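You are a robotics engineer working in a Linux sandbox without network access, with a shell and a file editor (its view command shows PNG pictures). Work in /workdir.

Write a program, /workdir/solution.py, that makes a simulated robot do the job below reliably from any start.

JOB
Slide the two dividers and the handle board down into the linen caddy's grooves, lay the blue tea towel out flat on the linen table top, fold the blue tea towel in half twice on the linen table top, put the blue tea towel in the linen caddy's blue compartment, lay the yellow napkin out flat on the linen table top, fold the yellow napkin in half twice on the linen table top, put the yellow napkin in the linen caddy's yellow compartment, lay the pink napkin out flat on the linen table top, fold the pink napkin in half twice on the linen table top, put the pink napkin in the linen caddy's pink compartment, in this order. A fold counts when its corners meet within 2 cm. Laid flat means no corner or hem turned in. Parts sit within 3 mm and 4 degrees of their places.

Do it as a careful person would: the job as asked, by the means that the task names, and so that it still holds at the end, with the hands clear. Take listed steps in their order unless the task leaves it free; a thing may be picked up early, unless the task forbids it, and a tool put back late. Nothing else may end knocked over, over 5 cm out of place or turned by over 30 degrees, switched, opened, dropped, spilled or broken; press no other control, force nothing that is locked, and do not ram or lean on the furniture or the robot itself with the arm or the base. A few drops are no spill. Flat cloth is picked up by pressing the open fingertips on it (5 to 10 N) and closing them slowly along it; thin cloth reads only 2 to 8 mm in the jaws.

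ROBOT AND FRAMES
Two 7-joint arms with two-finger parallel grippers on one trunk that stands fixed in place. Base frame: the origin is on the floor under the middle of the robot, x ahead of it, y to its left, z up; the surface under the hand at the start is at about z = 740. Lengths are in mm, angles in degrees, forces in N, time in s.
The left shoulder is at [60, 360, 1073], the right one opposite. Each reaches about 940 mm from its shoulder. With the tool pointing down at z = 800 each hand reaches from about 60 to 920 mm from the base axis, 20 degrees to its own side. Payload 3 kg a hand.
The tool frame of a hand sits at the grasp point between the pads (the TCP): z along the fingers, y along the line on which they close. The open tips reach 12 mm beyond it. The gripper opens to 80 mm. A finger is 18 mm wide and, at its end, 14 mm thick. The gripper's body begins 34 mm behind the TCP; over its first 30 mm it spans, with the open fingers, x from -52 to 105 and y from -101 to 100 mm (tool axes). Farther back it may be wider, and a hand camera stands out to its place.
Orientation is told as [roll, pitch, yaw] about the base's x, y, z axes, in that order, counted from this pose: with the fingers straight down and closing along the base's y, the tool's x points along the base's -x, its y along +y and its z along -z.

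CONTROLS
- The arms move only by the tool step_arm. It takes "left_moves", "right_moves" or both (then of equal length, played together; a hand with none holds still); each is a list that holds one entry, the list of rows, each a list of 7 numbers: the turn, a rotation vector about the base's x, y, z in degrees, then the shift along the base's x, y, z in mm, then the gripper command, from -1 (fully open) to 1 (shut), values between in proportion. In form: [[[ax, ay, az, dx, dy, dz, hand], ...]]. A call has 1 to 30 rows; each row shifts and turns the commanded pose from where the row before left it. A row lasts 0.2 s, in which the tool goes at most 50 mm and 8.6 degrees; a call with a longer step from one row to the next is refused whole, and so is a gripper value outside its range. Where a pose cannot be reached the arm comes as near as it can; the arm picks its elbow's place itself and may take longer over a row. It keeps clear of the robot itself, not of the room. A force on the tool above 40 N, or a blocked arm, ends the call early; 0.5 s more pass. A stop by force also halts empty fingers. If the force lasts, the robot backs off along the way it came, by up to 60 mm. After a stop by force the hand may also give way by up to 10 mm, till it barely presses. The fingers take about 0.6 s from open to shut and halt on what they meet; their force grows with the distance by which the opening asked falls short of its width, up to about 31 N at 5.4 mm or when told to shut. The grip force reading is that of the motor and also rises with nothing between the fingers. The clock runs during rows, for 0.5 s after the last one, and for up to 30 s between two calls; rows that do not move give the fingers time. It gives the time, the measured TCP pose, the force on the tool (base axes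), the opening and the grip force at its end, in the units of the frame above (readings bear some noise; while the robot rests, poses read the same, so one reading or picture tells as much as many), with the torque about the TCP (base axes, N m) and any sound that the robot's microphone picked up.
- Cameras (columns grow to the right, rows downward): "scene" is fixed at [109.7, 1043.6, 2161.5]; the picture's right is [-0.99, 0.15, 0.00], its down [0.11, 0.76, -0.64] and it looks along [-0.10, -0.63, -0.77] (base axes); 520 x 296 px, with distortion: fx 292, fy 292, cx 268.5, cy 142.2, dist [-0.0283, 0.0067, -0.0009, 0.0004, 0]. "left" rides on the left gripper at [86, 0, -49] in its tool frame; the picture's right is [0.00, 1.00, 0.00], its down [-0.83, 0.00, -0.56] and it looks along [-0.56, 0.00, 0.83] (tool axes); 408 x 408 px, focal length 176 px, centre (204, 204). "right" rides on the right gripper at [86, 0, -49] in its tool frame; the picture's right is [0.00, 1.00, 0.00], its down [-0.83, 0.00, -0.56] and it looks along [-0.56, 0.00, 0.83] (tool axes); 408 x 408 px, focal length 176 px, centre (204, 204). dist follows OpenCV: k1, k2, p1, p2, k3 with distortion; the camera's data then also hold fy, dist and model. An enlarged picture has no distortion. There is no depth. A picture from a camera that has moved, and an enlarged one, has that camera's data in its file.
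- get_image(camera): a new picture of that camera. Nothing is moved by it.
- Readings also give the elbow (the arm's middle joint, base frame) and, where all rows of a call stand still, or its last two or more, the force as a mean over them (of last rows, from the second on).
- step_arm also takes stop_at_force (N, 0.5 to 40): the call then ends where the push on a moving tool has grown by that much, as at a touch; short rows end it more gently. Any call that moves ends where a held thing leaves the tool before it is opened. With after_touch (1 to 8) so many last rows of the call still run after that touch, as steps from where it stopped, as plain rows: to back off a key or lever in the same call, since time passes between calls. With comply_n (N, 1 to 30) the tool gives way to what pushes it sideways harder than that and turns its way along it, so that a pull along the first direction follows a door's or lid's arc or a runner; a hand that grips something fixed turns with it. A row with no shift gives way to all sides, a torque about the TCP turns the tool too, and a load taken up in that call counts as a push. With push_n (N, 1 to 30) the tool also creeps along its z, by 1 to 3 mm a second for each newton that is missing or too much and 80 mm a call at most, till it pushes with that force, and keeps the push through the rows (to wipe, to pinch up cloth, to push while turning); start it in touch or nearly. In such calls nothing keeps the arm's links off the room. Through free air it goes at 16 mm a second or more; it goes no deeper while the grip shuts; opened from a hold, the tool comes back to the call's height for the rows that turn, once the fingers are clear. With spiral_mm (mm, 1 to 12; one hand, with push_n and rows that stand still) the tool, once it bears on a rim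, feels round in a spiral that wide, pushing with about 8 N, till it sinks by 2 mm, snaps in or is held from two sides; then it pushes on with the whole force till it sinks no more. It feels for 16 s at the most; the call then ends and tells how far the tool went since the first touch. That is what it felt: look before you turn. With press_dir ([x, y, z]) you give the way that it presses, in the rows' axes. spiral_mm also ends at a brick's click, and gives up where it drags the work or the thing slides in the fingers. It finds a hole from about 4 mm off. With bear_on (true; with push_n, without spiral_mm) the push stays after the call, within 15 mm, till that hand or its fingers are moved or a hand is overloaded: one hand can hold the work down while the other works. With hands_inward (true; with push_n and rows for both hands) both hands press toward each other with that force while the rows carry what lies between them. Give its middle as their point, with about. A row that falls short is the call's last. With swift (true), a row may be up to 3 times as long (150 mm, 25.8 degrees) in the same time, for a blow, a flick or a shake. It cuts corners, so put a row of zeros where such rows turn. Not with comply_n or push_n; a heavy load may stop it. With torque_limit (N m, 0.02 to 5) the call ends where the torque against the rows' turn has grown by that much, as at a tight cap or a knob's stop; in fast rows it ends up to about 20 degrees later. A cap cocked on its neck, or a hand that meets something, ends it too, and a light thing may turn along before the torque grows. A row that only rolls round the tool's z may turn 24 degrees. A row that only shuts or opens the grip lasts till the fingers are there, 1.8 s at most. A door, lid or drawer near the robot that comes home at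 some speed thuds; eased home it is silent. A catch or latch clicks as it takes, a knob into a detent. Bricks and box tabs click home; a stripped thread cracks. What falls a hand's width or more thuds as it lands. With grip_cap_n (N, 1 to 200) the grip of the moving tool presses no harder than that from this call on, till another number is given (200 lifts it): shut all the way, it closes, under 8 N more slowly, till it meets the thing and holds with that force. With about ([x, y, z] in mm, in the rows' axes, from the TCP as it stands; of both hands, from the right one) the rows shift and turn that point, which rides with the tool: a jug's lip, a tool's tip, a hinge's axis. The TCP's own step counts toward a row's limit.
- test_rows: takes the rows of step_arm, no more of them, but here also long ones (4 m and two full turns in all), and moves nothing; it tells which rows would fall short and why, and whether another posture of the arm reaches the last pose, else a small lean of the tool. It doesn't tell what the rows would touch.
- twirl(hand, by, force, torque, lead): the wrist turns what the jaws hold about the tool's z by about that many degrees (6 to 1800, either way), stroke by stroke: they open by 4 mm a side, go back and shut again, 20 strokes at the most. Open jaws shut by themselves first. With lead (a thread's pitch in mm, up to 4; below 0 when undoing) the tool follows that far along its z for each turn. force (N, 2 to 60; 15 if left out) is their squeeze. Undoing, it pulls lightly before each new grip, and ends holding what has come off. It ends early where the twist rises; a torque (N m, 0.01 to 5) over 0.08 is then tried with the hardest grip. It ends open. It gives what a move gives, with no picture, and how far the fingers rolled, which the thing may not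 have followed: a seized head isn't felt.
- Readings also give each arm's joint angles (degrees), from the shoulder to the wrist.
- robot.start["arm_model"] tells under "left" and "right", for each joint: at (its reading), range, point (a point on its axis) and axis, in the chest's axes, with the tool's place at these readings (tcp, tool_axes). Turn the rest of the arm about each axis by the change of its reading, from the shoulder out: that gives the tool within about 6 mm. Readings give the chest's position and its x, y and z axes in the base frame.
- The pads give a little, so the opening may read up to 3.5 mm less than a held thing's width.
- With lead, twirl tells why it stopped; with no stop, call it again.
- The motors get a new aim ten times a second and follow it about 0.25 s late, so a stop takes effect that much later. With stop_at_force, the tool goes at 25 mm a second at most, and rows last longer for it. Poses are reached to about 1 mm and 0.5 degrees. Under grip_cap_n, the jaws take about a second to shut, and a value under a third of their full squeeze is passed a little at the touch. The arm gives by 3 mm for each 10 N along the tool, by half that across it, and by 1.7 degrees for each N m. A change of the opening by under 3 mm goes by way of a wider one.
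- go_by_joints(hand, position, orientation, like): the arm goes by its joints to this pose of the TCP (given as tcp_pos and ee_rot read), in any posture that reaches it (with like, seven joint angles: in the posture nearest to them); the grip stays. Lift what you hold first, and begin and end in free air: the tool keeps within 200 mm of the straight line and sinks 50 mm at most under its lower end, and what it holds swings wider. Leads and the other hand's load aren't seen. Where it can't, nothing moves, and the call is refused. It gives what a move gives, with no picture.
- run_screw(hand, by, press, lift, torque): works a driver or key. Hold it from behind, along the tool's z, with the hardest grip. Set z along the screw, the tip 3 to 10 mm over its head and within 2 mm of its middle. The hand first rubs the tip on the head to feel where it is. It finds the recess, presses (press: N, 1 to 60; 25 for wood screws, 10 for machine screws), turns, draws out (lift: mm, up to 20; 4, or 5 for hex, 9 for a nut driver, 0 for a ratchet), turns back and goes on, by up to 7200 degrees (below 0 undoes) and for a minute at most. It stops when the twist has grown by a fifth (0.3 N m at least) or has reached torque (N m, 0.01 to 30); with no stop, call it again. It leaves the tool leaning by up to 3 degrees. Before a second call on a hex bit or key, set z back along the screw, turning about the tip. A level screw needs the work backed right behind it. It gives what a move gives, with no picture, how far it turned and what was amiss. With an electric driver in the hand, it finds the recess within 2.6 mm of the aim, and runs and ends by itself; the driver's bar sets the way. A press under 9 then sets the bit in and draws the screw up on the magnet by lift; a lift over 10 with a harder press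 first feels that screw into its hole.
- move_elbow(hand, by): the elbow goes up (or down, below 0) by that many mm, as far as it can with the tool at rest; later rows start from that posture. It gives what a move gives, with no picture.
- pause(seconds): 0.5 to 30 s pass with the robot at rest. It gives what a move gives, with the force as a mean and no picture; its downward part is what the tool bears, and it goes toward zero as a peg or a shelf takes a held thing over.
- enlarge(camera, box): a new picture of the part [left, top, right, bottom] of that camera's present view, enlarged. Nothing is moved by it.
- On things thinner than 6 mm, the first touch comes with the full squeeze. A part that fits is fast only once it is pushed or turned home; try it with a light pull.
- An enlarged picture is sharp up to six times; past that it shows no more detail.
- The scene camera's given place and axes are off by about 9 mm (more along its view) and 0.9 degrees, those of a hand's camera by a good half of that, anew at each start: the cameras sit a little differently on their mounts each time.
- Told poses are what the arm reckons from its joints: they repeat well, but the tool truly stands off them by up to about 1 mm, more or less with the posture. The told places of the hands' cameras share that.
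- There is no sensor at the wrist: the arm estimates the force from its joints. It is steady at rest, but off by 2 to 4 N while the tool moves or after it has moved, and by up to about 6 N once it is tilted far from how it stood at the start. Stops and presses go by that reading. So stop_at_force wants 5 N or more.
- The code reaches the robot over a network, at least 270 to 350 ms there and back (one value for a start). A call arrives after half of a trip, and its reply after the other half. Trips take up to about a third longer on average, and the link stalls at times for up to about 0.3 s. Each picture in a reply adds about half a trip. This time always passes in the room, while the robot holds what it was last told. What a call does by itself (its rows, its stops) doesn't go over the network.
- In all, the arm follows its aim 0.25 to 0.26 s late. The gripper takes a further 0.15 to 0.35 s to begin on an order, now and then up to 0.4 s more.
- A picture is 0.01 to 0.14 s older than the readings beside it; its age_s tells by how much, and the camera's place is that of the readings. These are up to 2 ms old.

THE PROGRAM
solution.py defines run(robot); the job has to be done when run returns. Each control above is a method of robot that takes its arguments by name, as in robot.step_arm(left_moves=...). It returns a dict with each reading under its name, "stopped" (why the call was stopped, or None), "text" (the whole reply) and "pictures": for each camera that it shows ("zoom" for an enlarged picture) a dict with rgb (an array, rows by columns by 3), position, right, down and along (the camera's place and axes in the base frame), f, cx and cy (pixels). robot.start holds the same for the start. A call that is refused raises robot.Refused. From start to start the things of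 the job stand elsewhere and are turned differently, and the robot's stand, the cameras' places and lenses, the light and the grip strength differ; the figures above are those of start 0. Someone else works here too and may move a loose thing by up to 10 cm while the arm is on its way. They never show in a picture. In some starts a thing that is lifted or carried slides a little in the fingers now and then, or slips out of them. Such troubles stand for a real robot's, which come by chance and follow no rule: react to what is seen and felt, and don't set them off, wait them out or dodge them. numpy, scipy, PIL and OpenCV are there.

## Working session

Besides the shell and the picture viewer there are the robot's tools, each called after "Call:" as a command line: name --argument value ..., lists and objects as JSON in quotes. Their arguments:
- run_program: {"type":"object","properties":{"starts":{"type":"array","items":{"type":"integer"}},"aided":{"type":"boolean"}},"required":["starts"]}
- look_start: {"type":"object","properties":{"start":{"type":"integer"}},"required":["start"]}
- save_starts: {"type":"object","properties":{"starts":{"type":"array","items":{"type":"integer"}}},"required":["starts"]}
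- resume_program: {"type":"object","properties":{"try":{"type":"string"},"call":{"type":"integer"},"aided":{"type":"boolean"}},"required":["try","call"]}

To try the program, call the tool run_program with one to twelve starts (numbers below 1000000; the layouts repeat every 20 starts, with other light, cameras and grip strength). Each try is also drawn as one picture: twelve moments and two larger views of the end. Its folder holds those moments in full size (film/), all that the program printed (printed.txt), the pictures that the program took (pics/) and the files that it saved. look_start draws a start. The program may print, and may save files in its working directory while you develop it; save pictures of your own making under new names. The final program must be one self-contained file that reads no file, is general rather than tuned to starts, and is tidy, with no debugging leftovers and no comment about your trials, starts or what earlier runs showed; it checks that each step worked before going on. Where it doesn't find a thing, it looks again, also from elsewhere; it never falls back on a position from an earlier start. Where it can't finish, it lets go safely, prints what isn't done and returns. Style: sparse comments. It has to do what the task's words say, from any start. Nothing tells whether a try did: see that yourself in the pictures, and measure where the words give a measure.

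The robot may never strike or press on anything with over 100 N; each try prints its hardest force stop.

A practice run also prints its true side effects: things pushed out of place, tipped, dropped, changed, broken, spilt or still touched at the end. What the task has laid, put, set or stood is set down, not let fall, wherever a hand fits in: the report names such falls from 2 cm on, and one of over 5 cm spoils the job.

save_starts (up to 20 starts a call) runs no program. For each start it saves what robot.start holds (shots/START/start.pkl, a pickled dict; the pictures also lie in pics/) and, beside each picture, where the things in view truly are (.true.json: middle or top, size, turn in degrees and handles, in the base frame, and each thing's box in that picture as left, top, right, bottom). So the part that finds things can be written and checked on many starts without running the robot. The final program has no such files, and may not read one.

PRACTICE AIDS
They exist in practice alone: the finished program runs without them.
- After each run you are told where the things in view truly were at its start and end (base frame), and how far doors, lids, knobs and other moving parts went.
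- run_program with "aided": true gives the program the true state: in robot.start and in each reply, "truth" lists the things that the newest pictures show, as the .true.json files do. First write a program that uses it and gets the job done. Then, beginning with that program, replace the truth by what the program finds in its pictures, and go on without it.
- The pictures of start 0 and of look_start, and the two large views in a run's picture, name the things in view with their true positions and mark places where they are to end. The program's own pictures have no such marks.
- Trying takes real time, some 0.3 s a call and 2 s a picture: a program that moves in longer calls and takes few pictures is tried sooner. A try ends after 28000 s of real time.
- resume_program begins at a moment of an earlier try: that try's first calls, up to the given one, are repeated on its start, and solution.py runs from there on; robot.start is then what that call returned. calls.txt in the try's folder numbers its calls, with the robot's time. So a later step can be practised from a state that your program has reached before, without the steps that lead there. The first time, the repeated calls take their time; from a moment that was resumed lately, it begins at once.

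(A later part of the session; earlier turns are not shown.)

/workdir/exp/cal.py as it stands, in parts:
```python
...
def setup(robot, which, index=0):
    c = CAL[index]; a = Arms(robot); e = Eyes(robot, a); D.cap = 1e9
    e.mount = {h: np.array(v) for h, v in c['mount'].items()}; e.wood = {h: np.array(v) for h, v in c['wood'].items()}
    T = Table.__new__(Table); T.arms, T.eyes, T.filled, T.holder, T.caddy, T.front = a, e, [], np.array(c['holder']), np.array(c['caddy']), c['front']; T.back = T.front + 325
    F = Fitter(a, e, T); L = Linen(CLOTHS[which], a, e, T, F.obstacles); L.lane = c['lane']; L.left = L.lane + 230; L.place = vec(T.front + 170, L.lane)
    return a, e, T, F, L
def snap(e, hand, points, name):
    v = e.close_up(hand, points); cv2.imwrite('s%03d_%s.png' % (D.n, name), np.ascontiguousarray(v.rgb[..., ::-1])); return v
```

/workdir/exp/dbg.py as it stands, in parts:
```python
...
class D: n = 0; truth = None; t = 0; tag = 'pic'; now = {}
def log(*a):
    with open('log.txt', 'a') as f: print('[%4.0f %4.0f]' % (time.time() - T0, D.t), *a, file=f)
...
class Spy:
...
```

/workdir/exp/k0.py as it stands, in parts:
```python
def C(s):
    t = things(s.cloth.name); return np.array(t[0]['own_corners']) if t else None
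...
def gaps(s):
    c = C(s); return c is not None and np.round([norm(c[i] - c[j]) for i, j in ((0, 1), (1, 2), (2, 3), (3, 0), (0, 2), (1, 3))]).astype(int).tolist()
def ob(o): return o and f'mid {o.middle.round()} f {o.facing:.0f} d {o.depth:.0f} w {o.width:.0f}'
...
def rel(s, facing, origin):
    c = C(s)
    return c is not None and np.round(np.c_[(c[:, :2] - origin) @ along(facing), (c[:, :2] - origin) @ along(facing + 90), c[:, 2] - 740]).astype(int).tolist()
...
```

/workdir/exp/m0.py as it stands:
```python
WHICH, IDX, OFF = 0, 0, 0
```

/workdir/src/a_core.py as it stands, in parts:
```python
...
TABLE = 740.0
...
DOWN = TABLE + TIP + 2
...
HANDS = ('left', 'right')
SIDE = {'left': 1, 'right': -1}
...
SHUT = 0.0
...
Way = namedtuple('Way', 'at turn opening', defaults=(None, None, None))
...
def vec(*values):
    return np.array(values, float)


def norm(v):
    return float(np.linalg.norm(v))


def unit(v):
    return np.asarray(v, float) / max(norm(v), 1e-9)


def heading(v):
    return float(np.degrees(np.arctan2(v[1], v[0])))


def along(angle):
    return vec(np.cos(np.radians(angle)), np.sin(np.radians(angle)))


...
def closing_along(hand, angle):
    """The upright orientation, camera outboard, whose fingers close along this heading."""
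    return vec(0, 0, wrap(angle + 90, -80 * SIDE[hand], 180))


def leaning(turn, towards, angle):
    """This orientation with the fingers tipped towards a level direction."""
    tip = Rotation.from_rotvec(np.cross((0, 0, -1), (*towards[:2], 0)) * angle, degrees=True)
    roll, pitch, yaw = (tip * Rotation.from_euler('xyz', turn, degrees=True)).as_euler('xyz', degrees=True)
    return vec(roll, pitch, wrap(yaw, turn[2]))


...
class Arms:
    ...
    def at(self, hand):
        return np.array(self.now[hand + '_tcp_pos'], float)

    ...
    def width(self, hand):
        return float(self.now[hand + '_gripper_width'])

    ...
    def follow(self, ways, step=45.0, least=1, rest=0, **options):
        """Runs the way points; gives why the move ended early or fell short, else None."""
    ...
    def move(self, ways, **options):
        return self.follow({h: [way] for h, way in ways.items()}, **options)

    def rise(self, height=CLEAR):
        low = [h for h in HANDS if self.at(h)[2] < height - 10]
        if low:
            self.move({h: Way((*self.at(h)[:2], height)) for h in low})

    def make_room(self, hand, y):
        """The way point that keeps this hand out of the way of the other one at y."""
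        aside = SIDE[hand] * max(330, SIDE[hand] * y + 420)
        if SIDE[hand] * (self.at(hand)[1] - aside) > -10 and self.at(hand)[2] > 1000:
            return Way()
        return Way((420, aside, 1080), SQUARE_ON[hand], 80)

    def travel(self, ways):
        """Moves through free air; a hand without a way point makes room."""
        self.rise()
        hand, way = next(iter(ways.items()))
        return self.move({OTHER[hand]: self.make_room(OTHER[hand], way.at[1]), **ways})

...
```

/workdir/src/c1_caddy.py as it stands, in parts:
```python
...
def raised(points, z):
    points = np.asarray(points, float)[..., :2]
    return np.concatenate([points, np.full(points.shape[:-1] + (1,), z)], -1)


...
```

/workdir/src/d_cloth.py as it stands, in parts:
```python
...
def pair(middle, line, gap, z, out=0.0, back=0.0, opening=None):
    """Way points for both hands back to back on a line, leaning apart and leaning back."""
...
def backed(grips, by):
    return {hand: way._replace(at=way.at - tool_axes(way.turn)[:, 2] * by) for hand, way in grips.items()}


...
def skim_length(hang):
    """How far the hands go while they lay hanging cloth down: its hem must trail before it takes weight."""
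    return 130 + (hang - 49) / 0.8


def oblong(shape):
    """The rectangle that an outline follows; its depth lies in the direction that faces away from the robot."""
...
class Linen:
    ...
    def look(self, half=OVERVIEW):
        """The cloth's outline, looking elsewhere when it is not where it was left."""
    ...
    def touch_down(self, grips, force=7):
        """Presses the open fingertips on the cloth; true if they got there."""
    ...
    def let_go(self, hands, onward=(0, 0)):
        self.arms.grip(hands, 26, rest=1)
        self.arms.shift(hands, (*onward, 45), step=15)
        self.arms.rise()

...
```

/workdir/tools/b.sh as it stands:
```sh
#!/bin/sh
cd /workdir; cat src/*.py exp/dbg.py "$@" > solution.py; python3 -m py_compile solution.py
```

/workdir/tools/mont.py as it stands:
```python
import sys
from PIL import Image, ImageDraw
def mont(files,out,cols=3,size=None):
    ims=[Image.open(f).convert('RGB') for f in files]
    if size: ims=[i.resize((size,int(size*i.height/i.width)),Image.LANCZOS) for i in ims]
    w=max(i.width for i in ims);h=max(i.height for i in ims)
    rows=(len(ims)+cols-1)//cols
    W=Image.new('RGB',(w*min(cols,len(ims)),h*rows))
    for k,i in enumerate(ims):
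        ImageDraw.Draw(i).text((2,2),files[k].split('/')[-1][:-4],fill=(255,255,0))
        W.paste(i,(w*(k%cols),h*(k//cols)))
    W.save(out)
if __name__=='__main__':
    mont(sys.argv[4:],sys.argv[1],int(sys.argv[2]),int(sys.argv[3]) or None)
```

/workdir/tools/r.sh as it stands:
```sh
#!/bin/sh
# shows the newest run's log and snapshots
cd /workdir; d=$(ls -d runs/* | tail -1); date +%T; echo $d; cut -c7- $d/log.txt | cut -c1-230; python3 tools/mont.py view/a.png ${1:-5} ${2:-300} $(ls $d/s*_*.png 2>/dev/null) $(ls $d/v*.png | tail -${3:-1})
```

```bash
cd /workdir; tools/r.sh 6 250
```

```text
04:56:34
runs/046_start164
 388] look 1 blue area 0.51 open 0.52
 388] strip mid [494. -80.] f 8 d 131 w 399 [391, 6, 397, 5, 395, 392]
 398] down 76.0 [391, 6, 397, 5, 395, 392] [[-35, -204, -13], [-89, 183, -13], [-85, 188, -13], [-30, -205, -13]]
 404]  pinch True [('r', 3.1, 8, 755)] [(8, 754.3)]
 404] shut 3.1 [328, 18, 346, 5, 344, 330] [[-39, -171, -14], [-85, 154, -14], [-78, 171, -14], [-34, -172, -14]]
 408] lifted 3.1 [25, 41, 51, 10, 59, 23] [[-59, -22, -176], [-62, 3, -176], [-43, 27, -204], [-51, -17, -180]]
 416] laid 3.1 [14, 45, 46, 11, 57, 9] [[-63, 150, -28], [-63, 164, -29], [-38, 201, -29], [-56, 159, -29]]
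 420] lifted 3.1 [19, 43, 50, 4, 53, 20] [[-58, -16, -176], [-63, 2, -176], [-42, 25, -205], [-56, -16, -180]]
 428] laid 3.1 [13, 45, 49, 7, 56, 8] [[-63, 151, -29], [-63, 164, -29], [-37, 201, -29], [-59, 157, -29]]
 432] lifted 3.1 [19, 44, 52, 5, 55, 20] [[-57, -17, -176], [-62, 1, -176], [-40, 27, -204], [-54, -17, -180]]
 441] laid 3.1 [12, 47, 48, 8, 56, 8] [[-62, 152, -28], [-64, 164, -28], [-37, 202, -28], [-58, 160, -28]]
 449] look 10 blue area 0.28 open 0.26
 449] FOLD2 mid [ 495. -142.] f -1 d 128 w 225 [12, 47, 48, 8, 56, 8] [[-62, 68, 1], [-64, 80, 1], [-37, 118, 1], [-58, 75, 1]]
```

View /workdir/view/a.png

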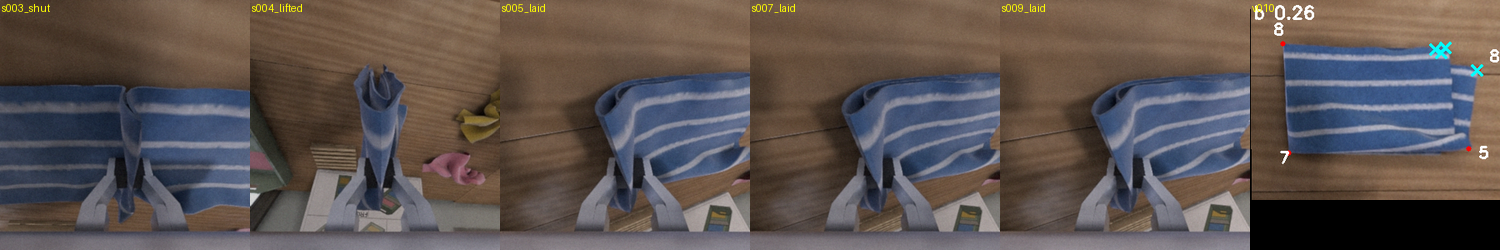

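```bash
cd /workdir; python3 - <<'E'
import cv2, numpy as np
fs = ['runs/046_start164/s003_shut.png', 'runs/046_start164/s004_lifted.png', 'runs/046_start164/s005_laid.png', 'runs/041_start165/s007_comb2.png']
bs = [(120, 120, 300, 390), (110, 90, 290, 360), (130, 120, 310, 390), (0, 20, 340, 200)]
out = []
for f, b in zip(fs, bs):
    im = cv2.imread(f); print(im.shape); k = im.shape[0] / 408; x0, y0, x1, y1 = [int(v * k) for v in b]
    c = im[y0:y1, x0:x1]; s = min(700 / c.shape[0], 520 / c.shape[1]); c = cv2.resize(c, None, fx=s, fy=s, interpolation=cv2.INTER_CUBIC)
    out.append(np.pad(np.clip(c * 1.7, 0, 255).astype(np.uint8), ((0, 702 - c.shape[0]), (0, 2), (0, 0))))
cv2.imwrite('view/a.png', np.hstack(out))
E
```

```text
(408, 408, 3)
(408, 408, 3)
(408, 408, 3)
(408, 408, 3)
```

View /workdir/view/a.png

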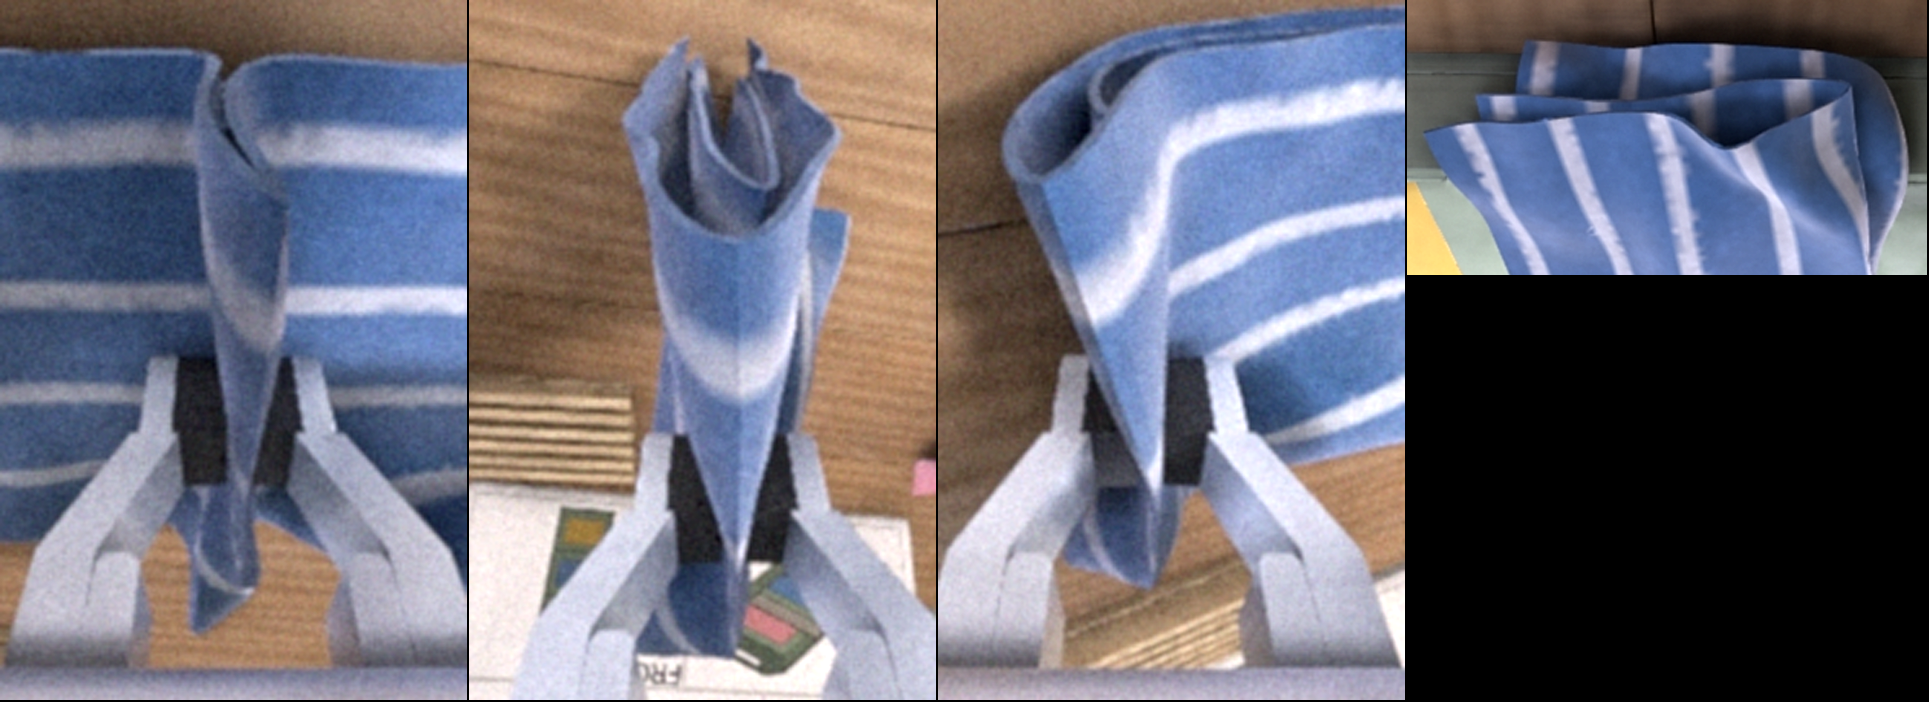

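```bash
cd /workdir
cat > exp/m5.py <<'E'
def run(robot):
    robot = Spy(robot); a, e, T, F, L = setup(robot, 0, 0); h = 'right'
    for variant, off, shift in TESTS:
        strip = oblong(L.look(vec(150, 240))); u = along(strip.facing + 90); v = along(strip.facing)
        a.move({'left': a.make_room('left', 100)})
        def state():
            robot.get_image(camera=h); c = C(L); p = (c[:, :2] - strip.middle) @ u * (-1, 1, 1, -1)
            return p[[0, 1, 3, 2]]
        grip = Way(raised(strip.middle + v * off + u * shift, DOWN), closing_along(h, strip.facing + 90), 76)
        if not L.touch_down({h: grip}, 7): log('no touch'); continue
        s0 = state()
        lad = [Way(opening=w) for w in np.linspace(76, 9, 8)[1:]]
        if variant != 4: a.follow({h: lad}, push_n=7, rest=2)
        s1 = state(); w1 = a.width(h); t = D.t
        if variant == 0: a.follow({h: [Way(a.at(h) + (0, 0, 3)), Way(opening=SHUT)]})
        if variant in (1, 4): a.follow({h: [Way(opening=SHUT)]}, push_n=7, rest=2)
        if variant == 2: a.follow({h: [Way(opening=SHUT)]}, push_n=7, rest=2, grip_cap_n=9)
        if variant == 3: a.follow({h: [Way(opening=5.5)]}, push_n=7, rest=2)
        if variant == 5: a.follow({h: [Way(opening=SHUT)]}, rest=2)
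        s2 = state(); w2 = (a.width(h), a.now['right_finger_force'], round(D.t - t))
        a.shift([h], (0, 0, 12), step=6); s3 = state(); w3 = a.width(h)
        a.shift([h], (0, 0, 75), step=25); s4 = state(); w4 = a.width(h)
        f = lambda s: np.round(s0 - s).astype(int).tolist()
        log('V', variant, off, shift, 's0', s0.round(), 'ladder', w1, f(s1), 'shut', w2, f(s2), 'up', w3, f(s3), 'high', w4, f(s4))
        a.shift([h], (0, 0, -70)); a.grip([h], 60, grip_cap_n=200); a.rise()
        g = pair(strip.middle, strip.facing + 90, 230, DOWN, -3, 0, 70)
        L.touch_down(g, 6); a.move({k: Way(a.at(k) + raised(u * SIDE[k] * 68, 0)) for k in HANDS}, step=12, push_n=6); a.rise()
E
echo "TESTS = [(1, 0, 0), (2, 0, 0), (3, 0, 0), (4, 0, 0), (5, 0, 0), (0, 0, 0)]" > exp/m0.py; tools/b.sh exp/k0.py exp/cal.py exp/m0.py exp/m5.py
```

```text
(no output)
```

Call:
resume_program --try "040_start164" --call 161 --aided true

```text
start 164: the program ran to its end; ended at 640 s after 149 calls; force stops 0; side effects: ln end on the floor; ln divider0 on the floor; ln divider1 on the floor; picture: runs/047_start164/film.png
truly, at the start (base frame, mm): caddy handle board middle [771.0, -183.0, 780.0], turned -86.0 degrees; white divider middle [695.0, -188.0, 765.0], turned -86.0 degrees; white divider middle [733.0, -186.0, 765.0], turned -86.0 degrees; blue tea towel middle [550.0, -93.0, 756.0], its own corners [[515.0, -39.0, 741.0], [432.0, -131.0, 741.0], [628.0, -135.0, 741.0], [572.0, 33.0, 741.0]], 41% lying open; linen table top top [674.0, -111.0, 740.0], turned -90.0 degrees; linen caddy's blue compartment top [626.0, -495.0, 748.0], turned -90.0 degrees; yellow napkin middle [477.0, 221.0, 757.0], its own corners [[418.0, 308.0,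 741.0], [379.0, 180.0, 741.0], [504.0, 148.0, 741.0], [598.0, 246.0, 741.0]], 31% lying open; linen caddy's yellow compartment top [460.0, -495.0, 748.0], turned -90.0 degrees; pink napkin middle [741.0, 259.0, 757.0], its own corners [[762.0, 385.0, 769.0], [744.0, 314.0, 741.0], [786.0, 149.0, 741.0], [654.0, 245.0, 741.0]], 32% lying open; linen caddy's pink compartment top [792.0, -495.0, 748.0], turned -90.0 degrees; linen caddy middle [626.0, -495.0, 779.0], turned -90.0 degrees; slotted holder middle [733.0, -186.0, 748.0], turned -86.0 degrees
truly, at the end (base frame, mm): blue tea towel middle [502.0, -27.0, 744.0], its own corners [[444.0, -217.0, 743.0], [419.0, 132.0, 741.0], [437.0, 169.0, 741.0], [445.0, -213.0, 741.0]], 51% lying open; linen table top top [674.0, -111.0, 740.0], turned -90.0 degrees; linen caddy's blue compartment top [626.0, -495.0, 748.0], turned -90.0 degrees; yellow napkin middle [477.0, 225.0, 758.0], its own corners [[418.0, 308.0, 741.0], [379.0, 180.0, 741.0], [502.0, 173.0, 743.0], [598.0, 246.0, 742.0]], 29% lying open; linen caddy's yellow compartment top [460.0, -495.0, 748.0], turned -90.0 degrees; pink napkin middle [741.0, 259.0, 757.0], its own corners [[762.0, 385.0, 769.0], [744.0, 314.0, 741.0], [786.0, 149.0, 741.0], [654.0, 245.0, 741.0]], 32% lying open; linen caddy's pink compartment top [792.0, -495.0, 748.0], turned -90.0 degrees; slotted holder middle [733.0, -185.0, 748.0], turned -86.0 degrees; linen caddy middle [626.0, -495.0, 779.0], turned -90.0 degrees; caddy leaflet middle [919.0, -52.0, 873.0], turned -91.0 degrees
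```

```bash
cd /workdir; tools/r.sh 6 250 6 | grep -v look
```

```text
05:09:29
runs/047_start164
 408] V 1 0 0 s0 [197. 194. 198. 198.] ladder 9.0 [32, 33, 33, 23] shut (3.1, 37.1, 2) [35, 34, 36, 23] up 3.1 [35, 31, 35, 20] high 3.1 [80, 73, 80, 58]
 449] V 2 0 0 s0 [200. 187. 195. 202.] ladder 8.2 [33, 31, 31, 24] shut (3.5, 11.4, 2) [35, 31, 34, 23] up 3.1 [35, 27, 34, 20] high 3.1 [83, 70, 81, 61]
 495] V 3 0 0 s0 [199. 178. 196. 201.] ladder 9.4 [31, 27, 32, 23] shut (5.9, 0.1, 3) [33, 26, 34, 23] up 3.1 [34, 25, 34, 22] high 5.1 [63, 46, 63, 41]
 535] V 4 0 0 s0 [199. 176. 194. 203.] ladder 76.0 [0, 0, 0, 0] shut (3.1, 28.6, 4) [35, 27, 34, 23] up 3.1 [35, 24, 34, 21] high 3.1 [81, 61, 79, 57]
 580] V 5 0 0 s0 [199. 175. 194. 203.] ladder 12.5 [31, 25, 31, 20] shut (3.1, 37.1, 3) [34, 25, 33, 20] up 3.1 [34, 24, 33, 20] high 3.1 [82, 61, 82, 55]
 623] V 0 0 0 s0 [197. 171. 192. 205.] ladder 8.2 [29, 24, 30, 22] shut (3.1, 26.7, 3) [33, 26, 32, 23] up 3.1 [34, 28, 33, 25] high 3.1 [85, 73, 83, 69]
```

```bash
cd /workdir
cat > exp/m6.py <<'E'
def scoop2(L, hand, edge, facing, bite=45, lean=3):
    arms, outward, opening = L.arms, along(facing), bite + 12
    turn = leaning(closing_along(hand, facing), -outward, lean)
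    grip = Way(raised(edge + outward * (opening / 2 - bite), DOWN), turn, opening)
    arms.travel(backed({hand: grip}, 110))
    if not L.touch_down({hand: grip}): return False
    at = arms.at(hand)
    arms.follow({hand: [Way(at - raised(outward * (opening - w) / 2, 1), None, w) for w in np.linspace(opening, 8, 8)[1:]]}, least=2, rest=1)
    arms.follow({hand: [Way(arms.at(hand) + (0, 0, 2)), Way(opening=SHUT)]})
    return arms.width(hand) > 0.8
def direct(L, strip, hand, e, bite=45, off=0):
    a = L.arms; c = strip.corners; ends = [(c[0] + c[1]) / 2 + along(strip.facing) * off, (c[2] + c[3]) / 2 + along(strip.facing) * off]
    length = norm(ends[1] - ends[0]); way = unit(ends[1] - ends[0]); facing = heading(-way)
    ok = scoop2(L, hand, ends[0], facing, bite); base = closing_along(hand, facing)
    def see(name):
        p = a.at(hand); snap(e, hand, [p + (x, y, z) for x in (-70, 60) for y in (-70, 70) for z in (20, -40)], name)
        log(name, a.width(hand), gaps(L), rel(L, heading(way), ends[1]))
    def stop(s, z, lean, w=None): return Way(raised(ends[0] + way * s, TABLE + z), leaning(base, -way, lean), w)
    see('scooped')
    a.follow({hand: [stop(bite + 10, 35, 0), stop(length / 2 - 15, length / 2 - bite - 5, 0), stop(length / 2 + 15, length / 2 - bite - 5, 8), stop(length - 85, 52, 15), stop(length - bite - 3, 26, 15)]}, step=15)
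    see('down')
    a.follow({hand: [stop(length - bite + 10, 25, 15, 24), stop(length - bite + 25, 23, 12, 40), stop(length + 35, 22, 10)]}, step=8)
    a.shift([hand], (0, 0, 60))
    L.place = ends[1] - way * length / 4; o = oblong(L.look(vec(120, 150))); log('FOLD2', ob(o), gaps(L), rel(L, heading(way), ends[1]))
    return o, way
def dress(L, o, way, h):
    a = L.arms; c = o.corners; fold = (c[0] + c[1]) / 2; hang = o.width - 24
    scoop2(L, h, fold, heading(-way), 48); at = a.at(h); log('scoop', a.width(h))
    a.follow({h: [Way(raised(at[:2] + way * hang * part, DOWN + z)) for part, z in ((0.25, hang / 2), (0.7, hang), (0.7, hang + 40))]}, step=20)
    x, end = o.middle[0], L.table.right + 150
    def stop(run, z, lean): return Way((x, end + run, TABLE + z), leaning(vec(0, 0, 0), vec(0, 1), lean))
    start = skim_length(hang)
    a.follow({h: [stop(start, hang + 35, 20)]}, step=25, rest=2)
    a.follow({h: [stop(start - 25, hang + 4, 20), stop(start - 130, hang - 20, 20), stop(0, 31, 17)]}, step=15)
    L.let_go([h], (0, -20))
    L.place = vec(x, end + 60); o = oblong(L.look(vec(120, 150))); log('DRESSED', ob(o), gaps(L), rel(L, 90, o.middle))
    return o
def run(robot):
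    robot = Spy(robot); a, e, T, F, L = setup(robot, WHICH, IDX)
    strip = oblong(L.look(vec(150, 240))); log('strip', ob(strip), gaps(L))
    a.move({'left': a.make_room('left', strip.middle[1] + 200)})
    o, way = direct(L, strip, 'right', e, BITE_, OFF)
    for _ in range(DRESS): o = dress(L, o, way, 'right'); way = along(o.facing + 90)
E
echo "WHICH, IDX, BITE_, OFF, DRESS = 0, 0, 34, 0, 2" > exp/m0.py; tools/b.sh exp/k0.py exp/cal.py exp/m0.py exp/m6.py
```

```text
(no output)
```

Call:
resume_program --try "040_start164" --call 161 --aided true

```text
start 164: the program ran to its end; ended at 496 s after 49 calls; force stops 0; side effects: ln end on the floor; ln divider0 on the floor; ln divider1 on the floor; picture: runs/048_start164/film.png
truly, at the start (base frame, mm): caddy handle board middle [771.0, -183.0, 780.0], turned -86.0 degrees; white divider middle [695.0, -188.0, 765.0], turned -86.0 degrees; white divider middle [733.0, -186.0, 765.0], turned -86.0 degrees; blue tea towel middle [550.0, -93.0, 756.0], its own corners [[515.0, -39.0, 741.0], [432.0, -131.0, 741.0], [628.0, -135.0, 741.0], [572.0, 33.0, 741.0]], 41% lying open; linen table top top [674.0, -111.0, 740.0], turned -90.0 degrees; linen caddy's blue compartment top [626.0, -495.0, 748.0], turned -90.0 degrees; yellow napkin middle [477.0, 221.0, 757.0], its own corners [[418.0, 308.0, 741.0], [379.0, 180.0, 741.0], [504.0, 148.0, 741.0], [598.0, 246.0, 741.0]], 31% lying open; linen caddy's yellow compartment top [460.0, -495.0, 748.0], turned -90.0 degrees; pink napkin middle [741.0, 259.0, 757.0], its own corners [[762.0, 385.0, 769.0], [744.0, 314.0, 741.0], [786.0, 149.0, 741.0], [654.0, 245.0, 741.0]], 32% lying open; linen caddy's pink compartment top [792.0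, -495.0, 748.0], turned -90.0 degrees; linen caddy middle [626.0, -495.0, 779.0], turned -90.0 degrees; slotted holder middle [733.0, -186.0, 748.0], turned -86.0 degrees
truly, at the end (base frame, mm): blue tea towel middle [476.0, -154.0, 746.0], its own corners [[415.0, -71.0, 746.0], [415.0, -55.0, 741.0], [427.0, -36.0, 741.0], [416.0, -91.0, 762.0]], 27% lying open; linen table top top [674.0, -111.0, 740.0], turned -90.0 degrees; linen caddy's blue compartment top [626.0, -495.0, 748.0], turned -90.0 degrees; yellow napkin middle [475.0, 225.0, 756.0], its own corners [[427.0, 315.0, 741.0], [379.0, 181.0, 741.0], [504.0, 147.0, 741.0], [598.0, 243.0, 743.0]], 32% lying open; linen caddy's yellow compartment top [460.0, -495.0, 748.0], turned -90.0 degrees; pink napkin middle [741.0, 259.0, 757.0], its own corners [[762.0, 385.0, 769.0], [744.0, 314.0, 741.0], [786.0, 149.0, 741.0], [654.0, 245.0, 741.0]], 32% lying open; linen caddy's pink compartment top [792.0, -495.0, 748.0], turned -90.0 degrees; slotted holder middle [733.0, -185.0, 748.0], turned -86.0 degrees
```

```bash
cd /workdir; tools/r.sh 5 300 3 | grep -v look
```

```text
05:16:02
runs/048_start164
 388] strip mid [494. -80.] f 8 d 131 w 399 [391, 6, 397, 5, 395, 392]
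 406] scooped 3.1 [377, 7, 378, 27, 382, 372] [[-384, 49, 26], [-9, 62, 1], [-3, 59, 1], [-380, 36, 3]]
 415] down 3.1 [48, 5, 57, 14, 52, 55] [[-42, 55, 30], [-3, 61, 2], [1, 57, 1], [-47, 42, 28]]
 424] FOLD2 mid [481.  23.] f 6 d 130 w 200 [9, 6, 23, 15, 11, 22] [[-1, 59, 11], [-1, 60, 2], [4, 57, 1], [-8, 49, 20]]
 440] scoop 10.1
 459] DRESSED mid [ 479. -144.] f 1 d 136 w 207 [18, 21, 45, 22, 39, 31] [[71, 71, 3], [88, 65, 1], [104, 51, 1], [65, 61, 22]]
 473] STOP stopped in row 15 (right hand): the held thing left the tool; the commanded pose is now th ['right_moves']
 475] scoop 3.5
 495] DRESSED mid [ 478. -145.] f -1 d 132 w 213 [17, 22, 60, 26, 37, 42] [[74, 63, 6], [90, 63, 1], [109, 51, 1], [54, 62, 22]]
```

View /workdir/view/a.png

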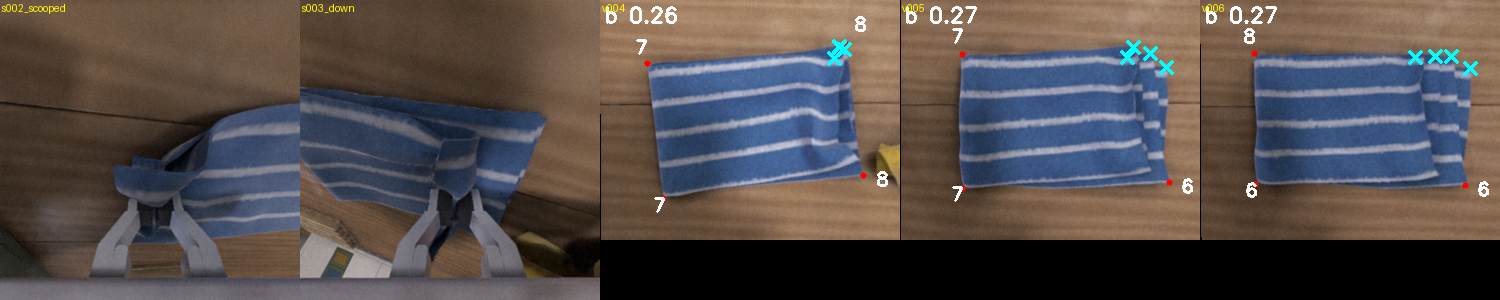

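```bash
cd /workdir
python3 - <<'E'
s = open('exp/m6.py').read()
s = s.replace("def scoop2(L, hand, edge, facing, bite=45, lean=3):", "def scoop2(L, hand, edge, facing, bite=45, lean=3, force=7):").replace("L.touch_down({hand: grip}): return False", "L.touch_down({hand: grip}, force): return False")
s = s[:s.index('def dress')] + '''
def dress(L, e, o, sense, h, bite, lean, force):
    a = L.arms; c = o.corners; way = along(o.facing + 90) * sense; fold = (c[0] + c[1]) / 2 if sense > 0 else (c[2] + c[3]) / 2; hang = o.width - bite + 24
    before = (C(L)[:, :2] - fold) @ way; order = ORDER[::sense]
    scoop2(L, h, fold, heading(-way), bite, lean, force); at = a.at(h); w = a.width(h)
    snap(e, h, [at + (x, y, z) for x in (-70, 60) for y in (-70, 70) for z in (20, -14)], 'sc'); scooped = (C(L)[:, :2] - fold) @ way
    a.follow({h: [Way(raised(at[:2] + way * hang * part, DOWN + z)) for part, z in ((0.25, hang / 2), (0.7, hang), (0.7, hang + 40))]}, step=20, rest=3)
    robot = a.robot; robot.get_image(camera=h); hung = a.at(h)[2] - C(L)[:, 2]; f = lambda v: np.round(v[order] - v[order][0]).astype(int).tolist()
    x, end = o.middle[0], L.table.right + (440 if sense > 0 else 150)
    def stop(run, z, lean): return Way((x, end - sense * run, TABLE + z), leaning(vec(0, 0, 0), vec(0, -sense), lean))
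    start = skim_length(hang)
    a.follow({h: [stop(start, hang + 35, 20)]}, step=25, rest=2)
    a.follow({h: [stop(start - 25, hang + 4, 20), stop(start - 130, hang - 20, 20), stop(0, 31, 17)]}, step=15)
    L.let_go([h], (0, 20 * sense))
    L.place = vec(x, end - sense * 60); o = oblong(L.look(vec(120, 150)))
    log('SCOOP', bite, lean, force, 'w', w, 'top>bottom before', f(before), 'scooped', f(scooped - before), 'hung', f(hung - before), 'laid', ob(o), gaps(L))
    return o
def run(robot):
    robot = Spy(robot); a, e, T, F, L = setup(robot, WHICH, IDX)
    strip = oblong(L.look(vec(150, 240))); log('strip', ob(strip), gaps(L))
    a.move({'left': a.make_room('left', strip.middle[1] + 200)})
    o, way = direct(L, strip, 'right', e, BITE_, OFF); sense = 1
    for t in DRESS: o = dress(L, e, o, sense, 'right', *t); sense = -sense
'''
open('exp/m7.py', 'w').write(s)
E
echo "WHICH, IDX, BITE_, OFF, ORDER = 0, 0, 25, 0, [3, 0, 1, 2]; DRESS = [(32, 3, 7), (48, 3, 18), (32, 3, 18), (48, 0, 7)]" > exp/m0.py; tools/b.sh exp/k0.py exp/cal.py exp/m0.py exp/m7.py
```

```text
(no output)
```

Call:
resume_program --try "040_start164" --call 161 --aided true

```text
start 164: the program ran to its end; ended at 594 s after 89 calls; force stops 0; side effects: ln end on the floor; ln divider0 on the floor; ln divider1 on the floor; picture: runs/049_start164/film.png
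truly, at the start (base frame, mm): caddy handle board middle [771.0, -183.0, 780.0], turned -86.0 degrees; white divider middle [695.0, -188.0, 765.0], turned -86.0 degrees; white divider middle [733.0, -186.0, 765.0], turned -86.0 degrees; blue tea towel middle [550.0, -93.0, 756.0], its own corners [[515.0, -39.0, 741.0], [432.0, -131.0, 741.0], [628.0, -135.0, 741.0], [572.0, 33.0, 741.0]], 41% lying open; linen table top top [674.0, -111.0, 740.0], turned -90.0 degrees; linen caddy's blue compartment top [626.0, -495.0, 748.0], turned -90.0 degrees; yellow napkin middle [477.0, 221.0, 757.0], its own corners [[418.0, 308.0, 741.0], [379.0, 180.0, 741.0], [504.0, 148.0, 741.0], [598.0, 246.0, 741.0]], 31% lying open; linen caddy's yellow compartment top [460.0, -495.0, 748.0], turned -90.0 degrees; pink napkin middle [741.0, 259.0, 757.0], its own corners [[762.0, 385.0, 769.0], [744.0, 314.0, 741.0], [786.0, 149.0, 741.0], [654.0, 245.0, 741.0]], 32% lying open; linen caddy's pink compartment top [792.0, -495.0, 748.0], turned -90.0 degrees; linen caddy middle [626.0, -495.0, 779.0], turned -90.0 degrees; slotted holder middle [733.0, -186.0, 748.0], turned -86.0 degrees
truly, at the end (base frame, mm): blue tea towel middle [467.0, -152.0, 744.0], its own corners [[398.0, -81.0, 747.0], [403.0, -45.0, 741.0], [400.0, -49.0, 741.0], [423.0, -73.0, 746.0]], 28% lying open; linen table top top [674.0, -111.0, 740.0], turned -90.0 degrees; linen caddy's blue compartment top [626.0, -495.0, 748.0], turned -90.0 degrees; yellow napkin middle [474.0, 253.0, 757.0], its own corners [[433.0, 316.0, 741.0], [373.0, 198.0, 741.0], [498.0, 206.0, 741.0], [596.0, 276.0, 741.0]], 28% lying open; linen caddy's yellow compartment top [460.0, -495.0, 748.0], turned -90.0 degrees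; pink napkin middle [741.0, 259.0, 757.0], its own corners [[762.0, 385.0, 769.0], [744.0, 314.0, 741.0], [786.0, 149.0, 741.0], [654.0, 245.0, 741.0]], 32% lying open; linen caddy's pink compartment top [792.0, -495.0, 748.0], turned -90.0 degrees; slotted holder middle [733.0, -185.0, 748.0], turned -86.0 degrees
```

```bash
cd /workdir; tools/r.sh 6 280 5 | grep -v look
```

```text
05:29:29
runs/049_start164
 388] strip mid [494. -80.] f 8 d 130 w 399 [391, 6, 397, 5, 395, 392]
 406] scooped 4.7 [379, 6, 385, 4, 383, 380] [[-389, 57, 1], [-11, 63, 1], [-6, 58, 1], [-391, 53, 1]]
 415] down 2.3 [32, 4, 37, 7, 35, 35] [[-26, 65, 12], [5, 63, 2], [7, 60, 1], [-27, 59, 15]]
 429] FOLD2 mid [473.  91.] f 11 d 132 w 216 [32, 4, 39, 6, 35, 36] [[43, 65, 4], [75, 61, 2], [78, 59, 1], [40, 61, 7]]
 475] SCOOP 32 3 7 w 3.1 top>bottom before [0, 4, 35, 38] scooped [0, 2, 1, 2] hung [0, 15, 17, 18] laid mid [471. -12.] f -0 d 130 w 227 [43, 6, 65, 17, 48, 60]
 489] STOP stopped in row 12 (right hand): the held thing left the tool; the commanded pose is now th ['right_moves']
 513] SCOOP 48 3 18 w 4.3 top>bottom before [0, -6, -45, -61] scooped [0, 1, 2, 1] hung [0, 9, 18, 21] laid mid [ 472. -149.] f 3 d 133 w 219 [32, 5, 45, 13, 32, 45]
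 526] STOP stopped in row 10 (right hand): the held thing left the tool; the commanded pose is now th ['right_moves']
 555] SCOOP 32 3 18 w 3.5 top>bottom before [0, 12, 43, 41] scooped [0, 0, 0, 0] hung [0, 11, 13, 19] laid mid [470. -11.] f -0 d 131 w 228 [43, 5, 76, 31, 47, 71]
 593] SCOOP 48 0 7 w 3.5 top>bottom before [0, -5, -46, -76] scooped [0, 1, 2, 4] hung [0, 6, 11, 44] laid mid [ 466. -146.] f 3 d 134 w 214 [37, 5, 34, 26, 33, 35]
```

View /workdir/view/a.png

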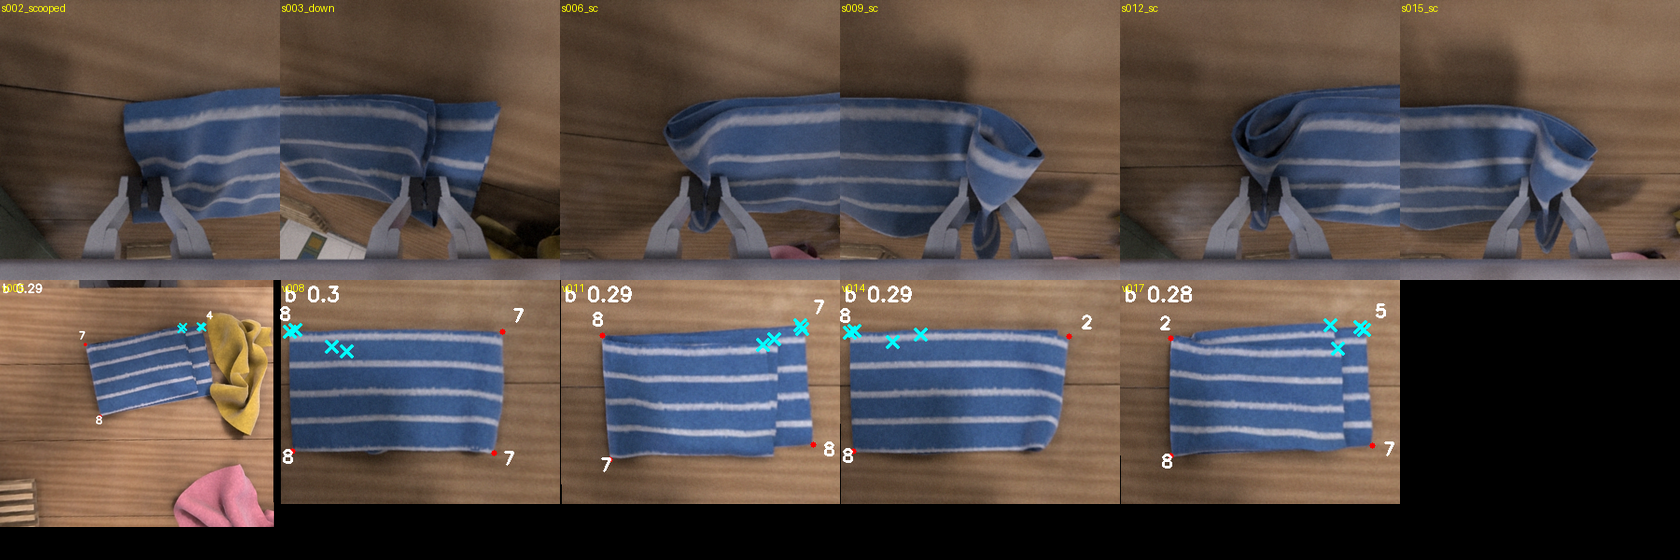

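```bash
cd /workdir
python3 - <<'E'
s = open('exp/m7.py').read()
s = s[:s.index('def direct')] + '''
def trial(L, e, o, sense, h, bite, lean, force, off):
    a = L.arms; c = o.corners; way = along(o.facing + 90) * sense; edge = ((c[0] + c[1]) / 2 if sense > 0 else (c[2] + c[3]) / 2) + along(o.facing) * off
    idx = [i for i in range(4) if (C(L)[i, :2] - edge) @ way < 100]; side = along(o.facing)
    def st(origin): c = C(L)[idx]; return np.round(np.c_[(c[:, :2] - origin[:2]) @ -way, (c[:, :2] - origin[:2]) @ side, c[:, 2] - origin[2]]).astype(int).tolist()
    before = st(raised(edge, TABLE)); base = closing_along(h, heading(way))
    scoop2(L, h, edge, heading(-way), bite, lean, force); at = a.at(h); w = a.width(h)
    a.follow({h: [Way(at + raised(way * 15, 25)), Way(at + raised(way * 60, 90), base)]}, step=20, rest=2)
    p = a.at(h); snap(e, h, [p + (x, y, z) for x in (-70, 60) for y in (-50, 50) for z in (20, -14)], 'sc'); hung = st(p); w2 = a.width(h)
    a.follow({h: [Way(raised(edge + way * 50, TABLE + 45), leaning(base, way, 15)), Way(raised(edge + way * 12, TABLE + 28))]}, step=15); p = a.at(h)
    a.grip([h], 26, rest=1); a.shift([h], (*(-way * 12), 45), step=15)
    L.place = o.middle; o = oblong(L.look(vec(140, o.width / 2 + 40)))
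    log('T', bite, lean, force, 'w', w, w2, 'before', before, 'hung', hung, 'laid', st(raised(p, TABLE)))
    return o
def run(robot):
    robot = Spy(robot); a, e, T, F, L = setup(robot, WHICH, IDX)
    o = oblong(L.look(vec(150, 240))); log('strip', ob(o), gaps(L))
    a.move({'left': a.make_room('left', o.middle[1] + 200)})
    for t in TESTS: o = trial(L, e, o, t[0], 'right', *t[1:])
'''
open('exp/m8.py', 'w').write(s)
E
echo "WHICH, IDX = 0, 0; TESTS = [(-1, 25, 3, 7, 0), (1, 28, 3, 7, 0), (-1, 28, 2, 12, 0), (1, 25, 2, 12, 0), (-1, 31, 3, 7, 0), (1, 22, 3, 7, 0), (-1, 28, 5, 12, 0), (1, 31, 2, 12, 0)]" > exp/m0.py; tools/b.sh exp/k0.py exp/cal.py exp/m0.py exp/m8.py
```

```text
(no output)
```

Call:
resume_program --try "040_start164" --call 161 --aided true

```text
start 164: the program ran to its end; ended at 624 s after 124 calls; force stops 3, the hardest at 40 N; side effects: ln end on the floor; ln divider0 on the floor; ln divider1 on the floor; picture: runs/050_start164/film.png
truly, at the start (base frame, mm): caddy handle board middle [771.0, -183.0, 780.0], turned -86.0 degrees; white divider middle [695.0, -188.0, 765.0], turned -86.0 degrees; white divider middle [733.0, -186.0, 765.0], turned -86.0 degrees; blue tea towel middle [550.0, -93.0, 756.0], its own corners [[515.0, -39.0, 741.0], [432.0, -131.0, 741.0], [628.0, -135.0, 741.0], [572.0, 33.0, 741.0]], 41% lying open; linen table top top [674.0, -111.0, 740.0], turned -90.0 degrees; linen caddy's blue compartment top [626.0, -495.0, 748.0], turned -90.0 degrees; yellow napkin middle [477.0, 221.0, 757.0], its own corners [[418.0, 308.0, 741.0], [379.0, 180.0, 741.0], [504.0, 148.0, 741.0], [598.0, 246.0, 741.0]], 31% lying open; linen caddy's yellow compartment top [460.0, -495.0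, 748.0], turned -90.0 degrees; pink napkin middle [741.0, 259.0, 757.0], its own corners [[762.0, 385.0, 769.0], [744.0, 314.0, 741.0], [786.0, 149.0, 741.0], [654.0, 245.0, 741.0]], 32% lying open; linen caddy's pink compartment top [792.0, -495.0, 748.0], turned -90.0 degrees; linen caddy middle [626.0, -495.0, 779.0], turned -90.0 degrees; slotted holder middle [733.0, -186.0, 748.0], turned -86.0 degrees
truly, at the end (base frame, mm): blue tea towel middle [503.0, -94.0, 743.0], its own corners [[479.0, -291.0, 744.0], [412.0, 87.0, 741.0], [425.0, 98.0, 741.0], [464.0, -291.0, 741.0]], 51% lying open; linen table top top [674.0, -111.0, 740.0], turned -90.0 degrees; linen caddy's blue compartment top [626.0, -497.0, 748.0], turned -90.0 degrees; yellow napkin middle [477.0, 221.0, 757.0], its own corners [[418.0, 308.0, 741.0], [379.0, 180.0, 741.0], [504.0, 147.0, 741.0], [598.0, 246.0, 741.0]], 31% lying open; linen caddy's yellow compartment top [460.0, -497.0, 748.0], turned -90.0 degrees; pink napkin middle [741.0, 259.0, 757.0], its own corners [[762.0, 385.0, 769.0], [744.0, 314.0, 741.0], [786.0, 149.0, 741.0], [654.0, 245.0, 741.0]], 32% lying open; linen caddy's pink compartment top [792.0, -496.0, 748.0], turned -90.0 degrees
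```

```bash
cd /workdir; tools/r.sh 8 220 0 | grep -v look | sed 's/, /,/g'
```

```text
05:41:37
runs/050_start164
 388] strip mid [494. -80.] f 8 d 131 w 399 [391,6,397,5,395,392]
 404] STOP stopped in row 15 (right hand): the held thing left the tool; the commanded pose is now th ['right_moves']
 419] T 25 3 7 w 2.0 2.0 before [[-6,-62,1],[-1,-57,1]] hung [[32,-48,-12],[39,-43,-20]] laid [[12,-57,1],[15,-50,1]]
 448] T 28 3 7 w 2.3 2.3 before [[-3,-63,1],[-1,-60,1]] hung [[5,-44,9],[86,-53,-102]] laid [[25,-51,8],[22,-64,1]]
 478] T 28 2 12 w 2.3 2.3 before [[-7,-64,1],[-2,-56,1]] hung [[36,-44,-8],[34,-42,-11]] laid [[12,-60,1],[17,-48,1]]
 493] STOP stopped in row 10 (right hand): the held thing left the tool; the commanded pose is now th ['right_moves']
 501] STOP stopped in row 8 (right hand): the force on the tool passed its limit at 40 N (the reading ['right_moves'] time_s: 500.7
cp_pos: [420.7,540.1,1080.2]
e_rot: [0.0,0.1,-89.9]
orce: [0.3,-0.9,-3.0]
rist_torque: [0.06,0.01,0.21]
ripper_width: 80.0
inger_force: 0.1
oint angles: [-11.3,-26.6,-14.0,143.5,-7.1,62.5,-110.6]
lbow: [-13.0,366.0,1391.1]
tcp_pos: [518.6,-265.6,768.8]
ee_rot: [14.6,0.2,7.1]
force: [-2.3,-0.8,3.0]
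wrist_torque: [0.0,-0.27,-0.12]
gripper_width: 2.0
finger_force: 36.2
joint angles: [13.3,24.7,-1.0,138.2,44.4,21.7,-36.8]
elbow: [262.0,-313.9,1325.9]
joints allow a turn about the tool's z of: [170.0,-250.0]
position: [0.2,-0.0,1073.2]
axes: [[1.0,0.0,-0.0001],[0.0,1.0,0.0],[0.0001,0.0,1.0]]
so far: 2,the hardest at 40 N
d in row 8 (right hand): the force on the tool passed its limit at 40 N (the readings are fr
 508] T 25 2 12 w 2.0 2.0 before [[-1,-53,6],[-2,-63,1]] hung [[6,-56,-14],[81,-55,-105]] laid [[17,-52,3],[22,-57,1]]
 537] T 31 3 7 w 3.5 2.7 before [[-9,-66,1],[-2,-55,1]] hung [[7,-62,8],[25,-42,2]] laid [[23,-66,1],[27,-53,1]]
 550] STOP stopped in row 12 (right hand): the held thing left the tool; the commanded pose is now th ['right_moves']
 558] STOP stopped in row 8 (right hand): the force on the tool passed its limit at 40 N (the reading ['right_moves'] time_s: 557.9
cp_pos: [420.5,540.3,1080.2]
e_rot: [0.0,0.1,-89.9]
orce: [0.1,0.0,-1.7]
rist_torque: [0.02,-0.14,0.21]
ripper_width: 80.0
inger_force: 0.1
oint angles: [-11.3,-26.6,-14.1,143.5,-7.1,62.6,-110.6]
lbow: [-13.0,366.0,1391.1]
tcp_pos: [524.1,-263.7,767.6]
ee_rot: [14.9,-0.1,8.0]
force: [-0.1,-2.2,1.7]
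wrist_torque: [0.24,-0.21,0.02]
gripper_width: 2.0
finger_force: 37.2
joint angles: [6.7,25.4,4.9,137.7,39.5,20.4,-34.4]
elbow: [267.0,-328.1,1323.1]
joints allow a turn about the tool's z of: [170.0,-250.0]
position: [0.2,-0.0,1073.2]
axes: [[1.0,0.0,-0.0001],[0.0,1.0,0.0],[0.0001,0.0,1.0]]
so far: 3,the hardest at 40 N
d in row 8 (right hand): the force on the tool passed its limit at 40 N (the readings are fro
 566] T 22 3 7 w 2.0 2.0 before [[-6,-59,3],[-1,-63,1]] hung [[5,-58,-12],[82,-56,-106]] laid [[25,-50,7],[22,-59,1]]
 594] T 28 5 12 w 2.7 2.3 before [[-10,-64,1],[1,-51,1]] hung [[-8,-64,1],[14,-50,-2]] laid [[10,-65,1],[19,-51,1]]
 616] STOP stopped in row 8 (right hand): the force on the tool passed its limit at 40 N (the reading ['right_moves'] time_s: 615.7
cp_pos: [420.5,540.2,1080.2]
e_rot: [0.0,0.1,-89.9]
orce: [-1.8,-0.8,-2.1]
rist_torque: [0.1,-0.36,0.12]
ripper_width: 80.0
inger_force: 0.1
oint angles: [-11.2,-26.7,-14.1,143.5,-7.2,62.6,-110.5]
lbow: [-13.0,366.0,1391.1]
tcp_pos: [528.0,-269.7,771.1]
ee_rot: [14.8,0.2,8.1]
force: [-0.8,-0.2,1.6]
wrist_torque: [0.13,-0.19,0.01]
gripper_width: 2.0
finger_force: 37.3
joint angles: [-1.7,25.4,11.4,138.0,30.6,19.7,-28.5]
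elbow: [269.0,-349.9,1324.0]
joints allow a turn about the tool's z of: [160.0,-250.0]
position: [0.2,-0.0,1073.2]
axes: [[1.0,0.0,-0.0001],[0.0,1.0,0.0],[0.0001,0.0,1.0]]
so far: 4,the hardest at 40 N
d in row 8 (right hand): the force on the tool passed its limit at 40 N (the readings are f
 623] T 31 2 12 w 2.0 2.0 before [[-2,-55,5],[-5,-63,1]] hung [[21,-46,-5],[78,-62,-99]] laid [[14,-52,4],[12,-66,1]]
```

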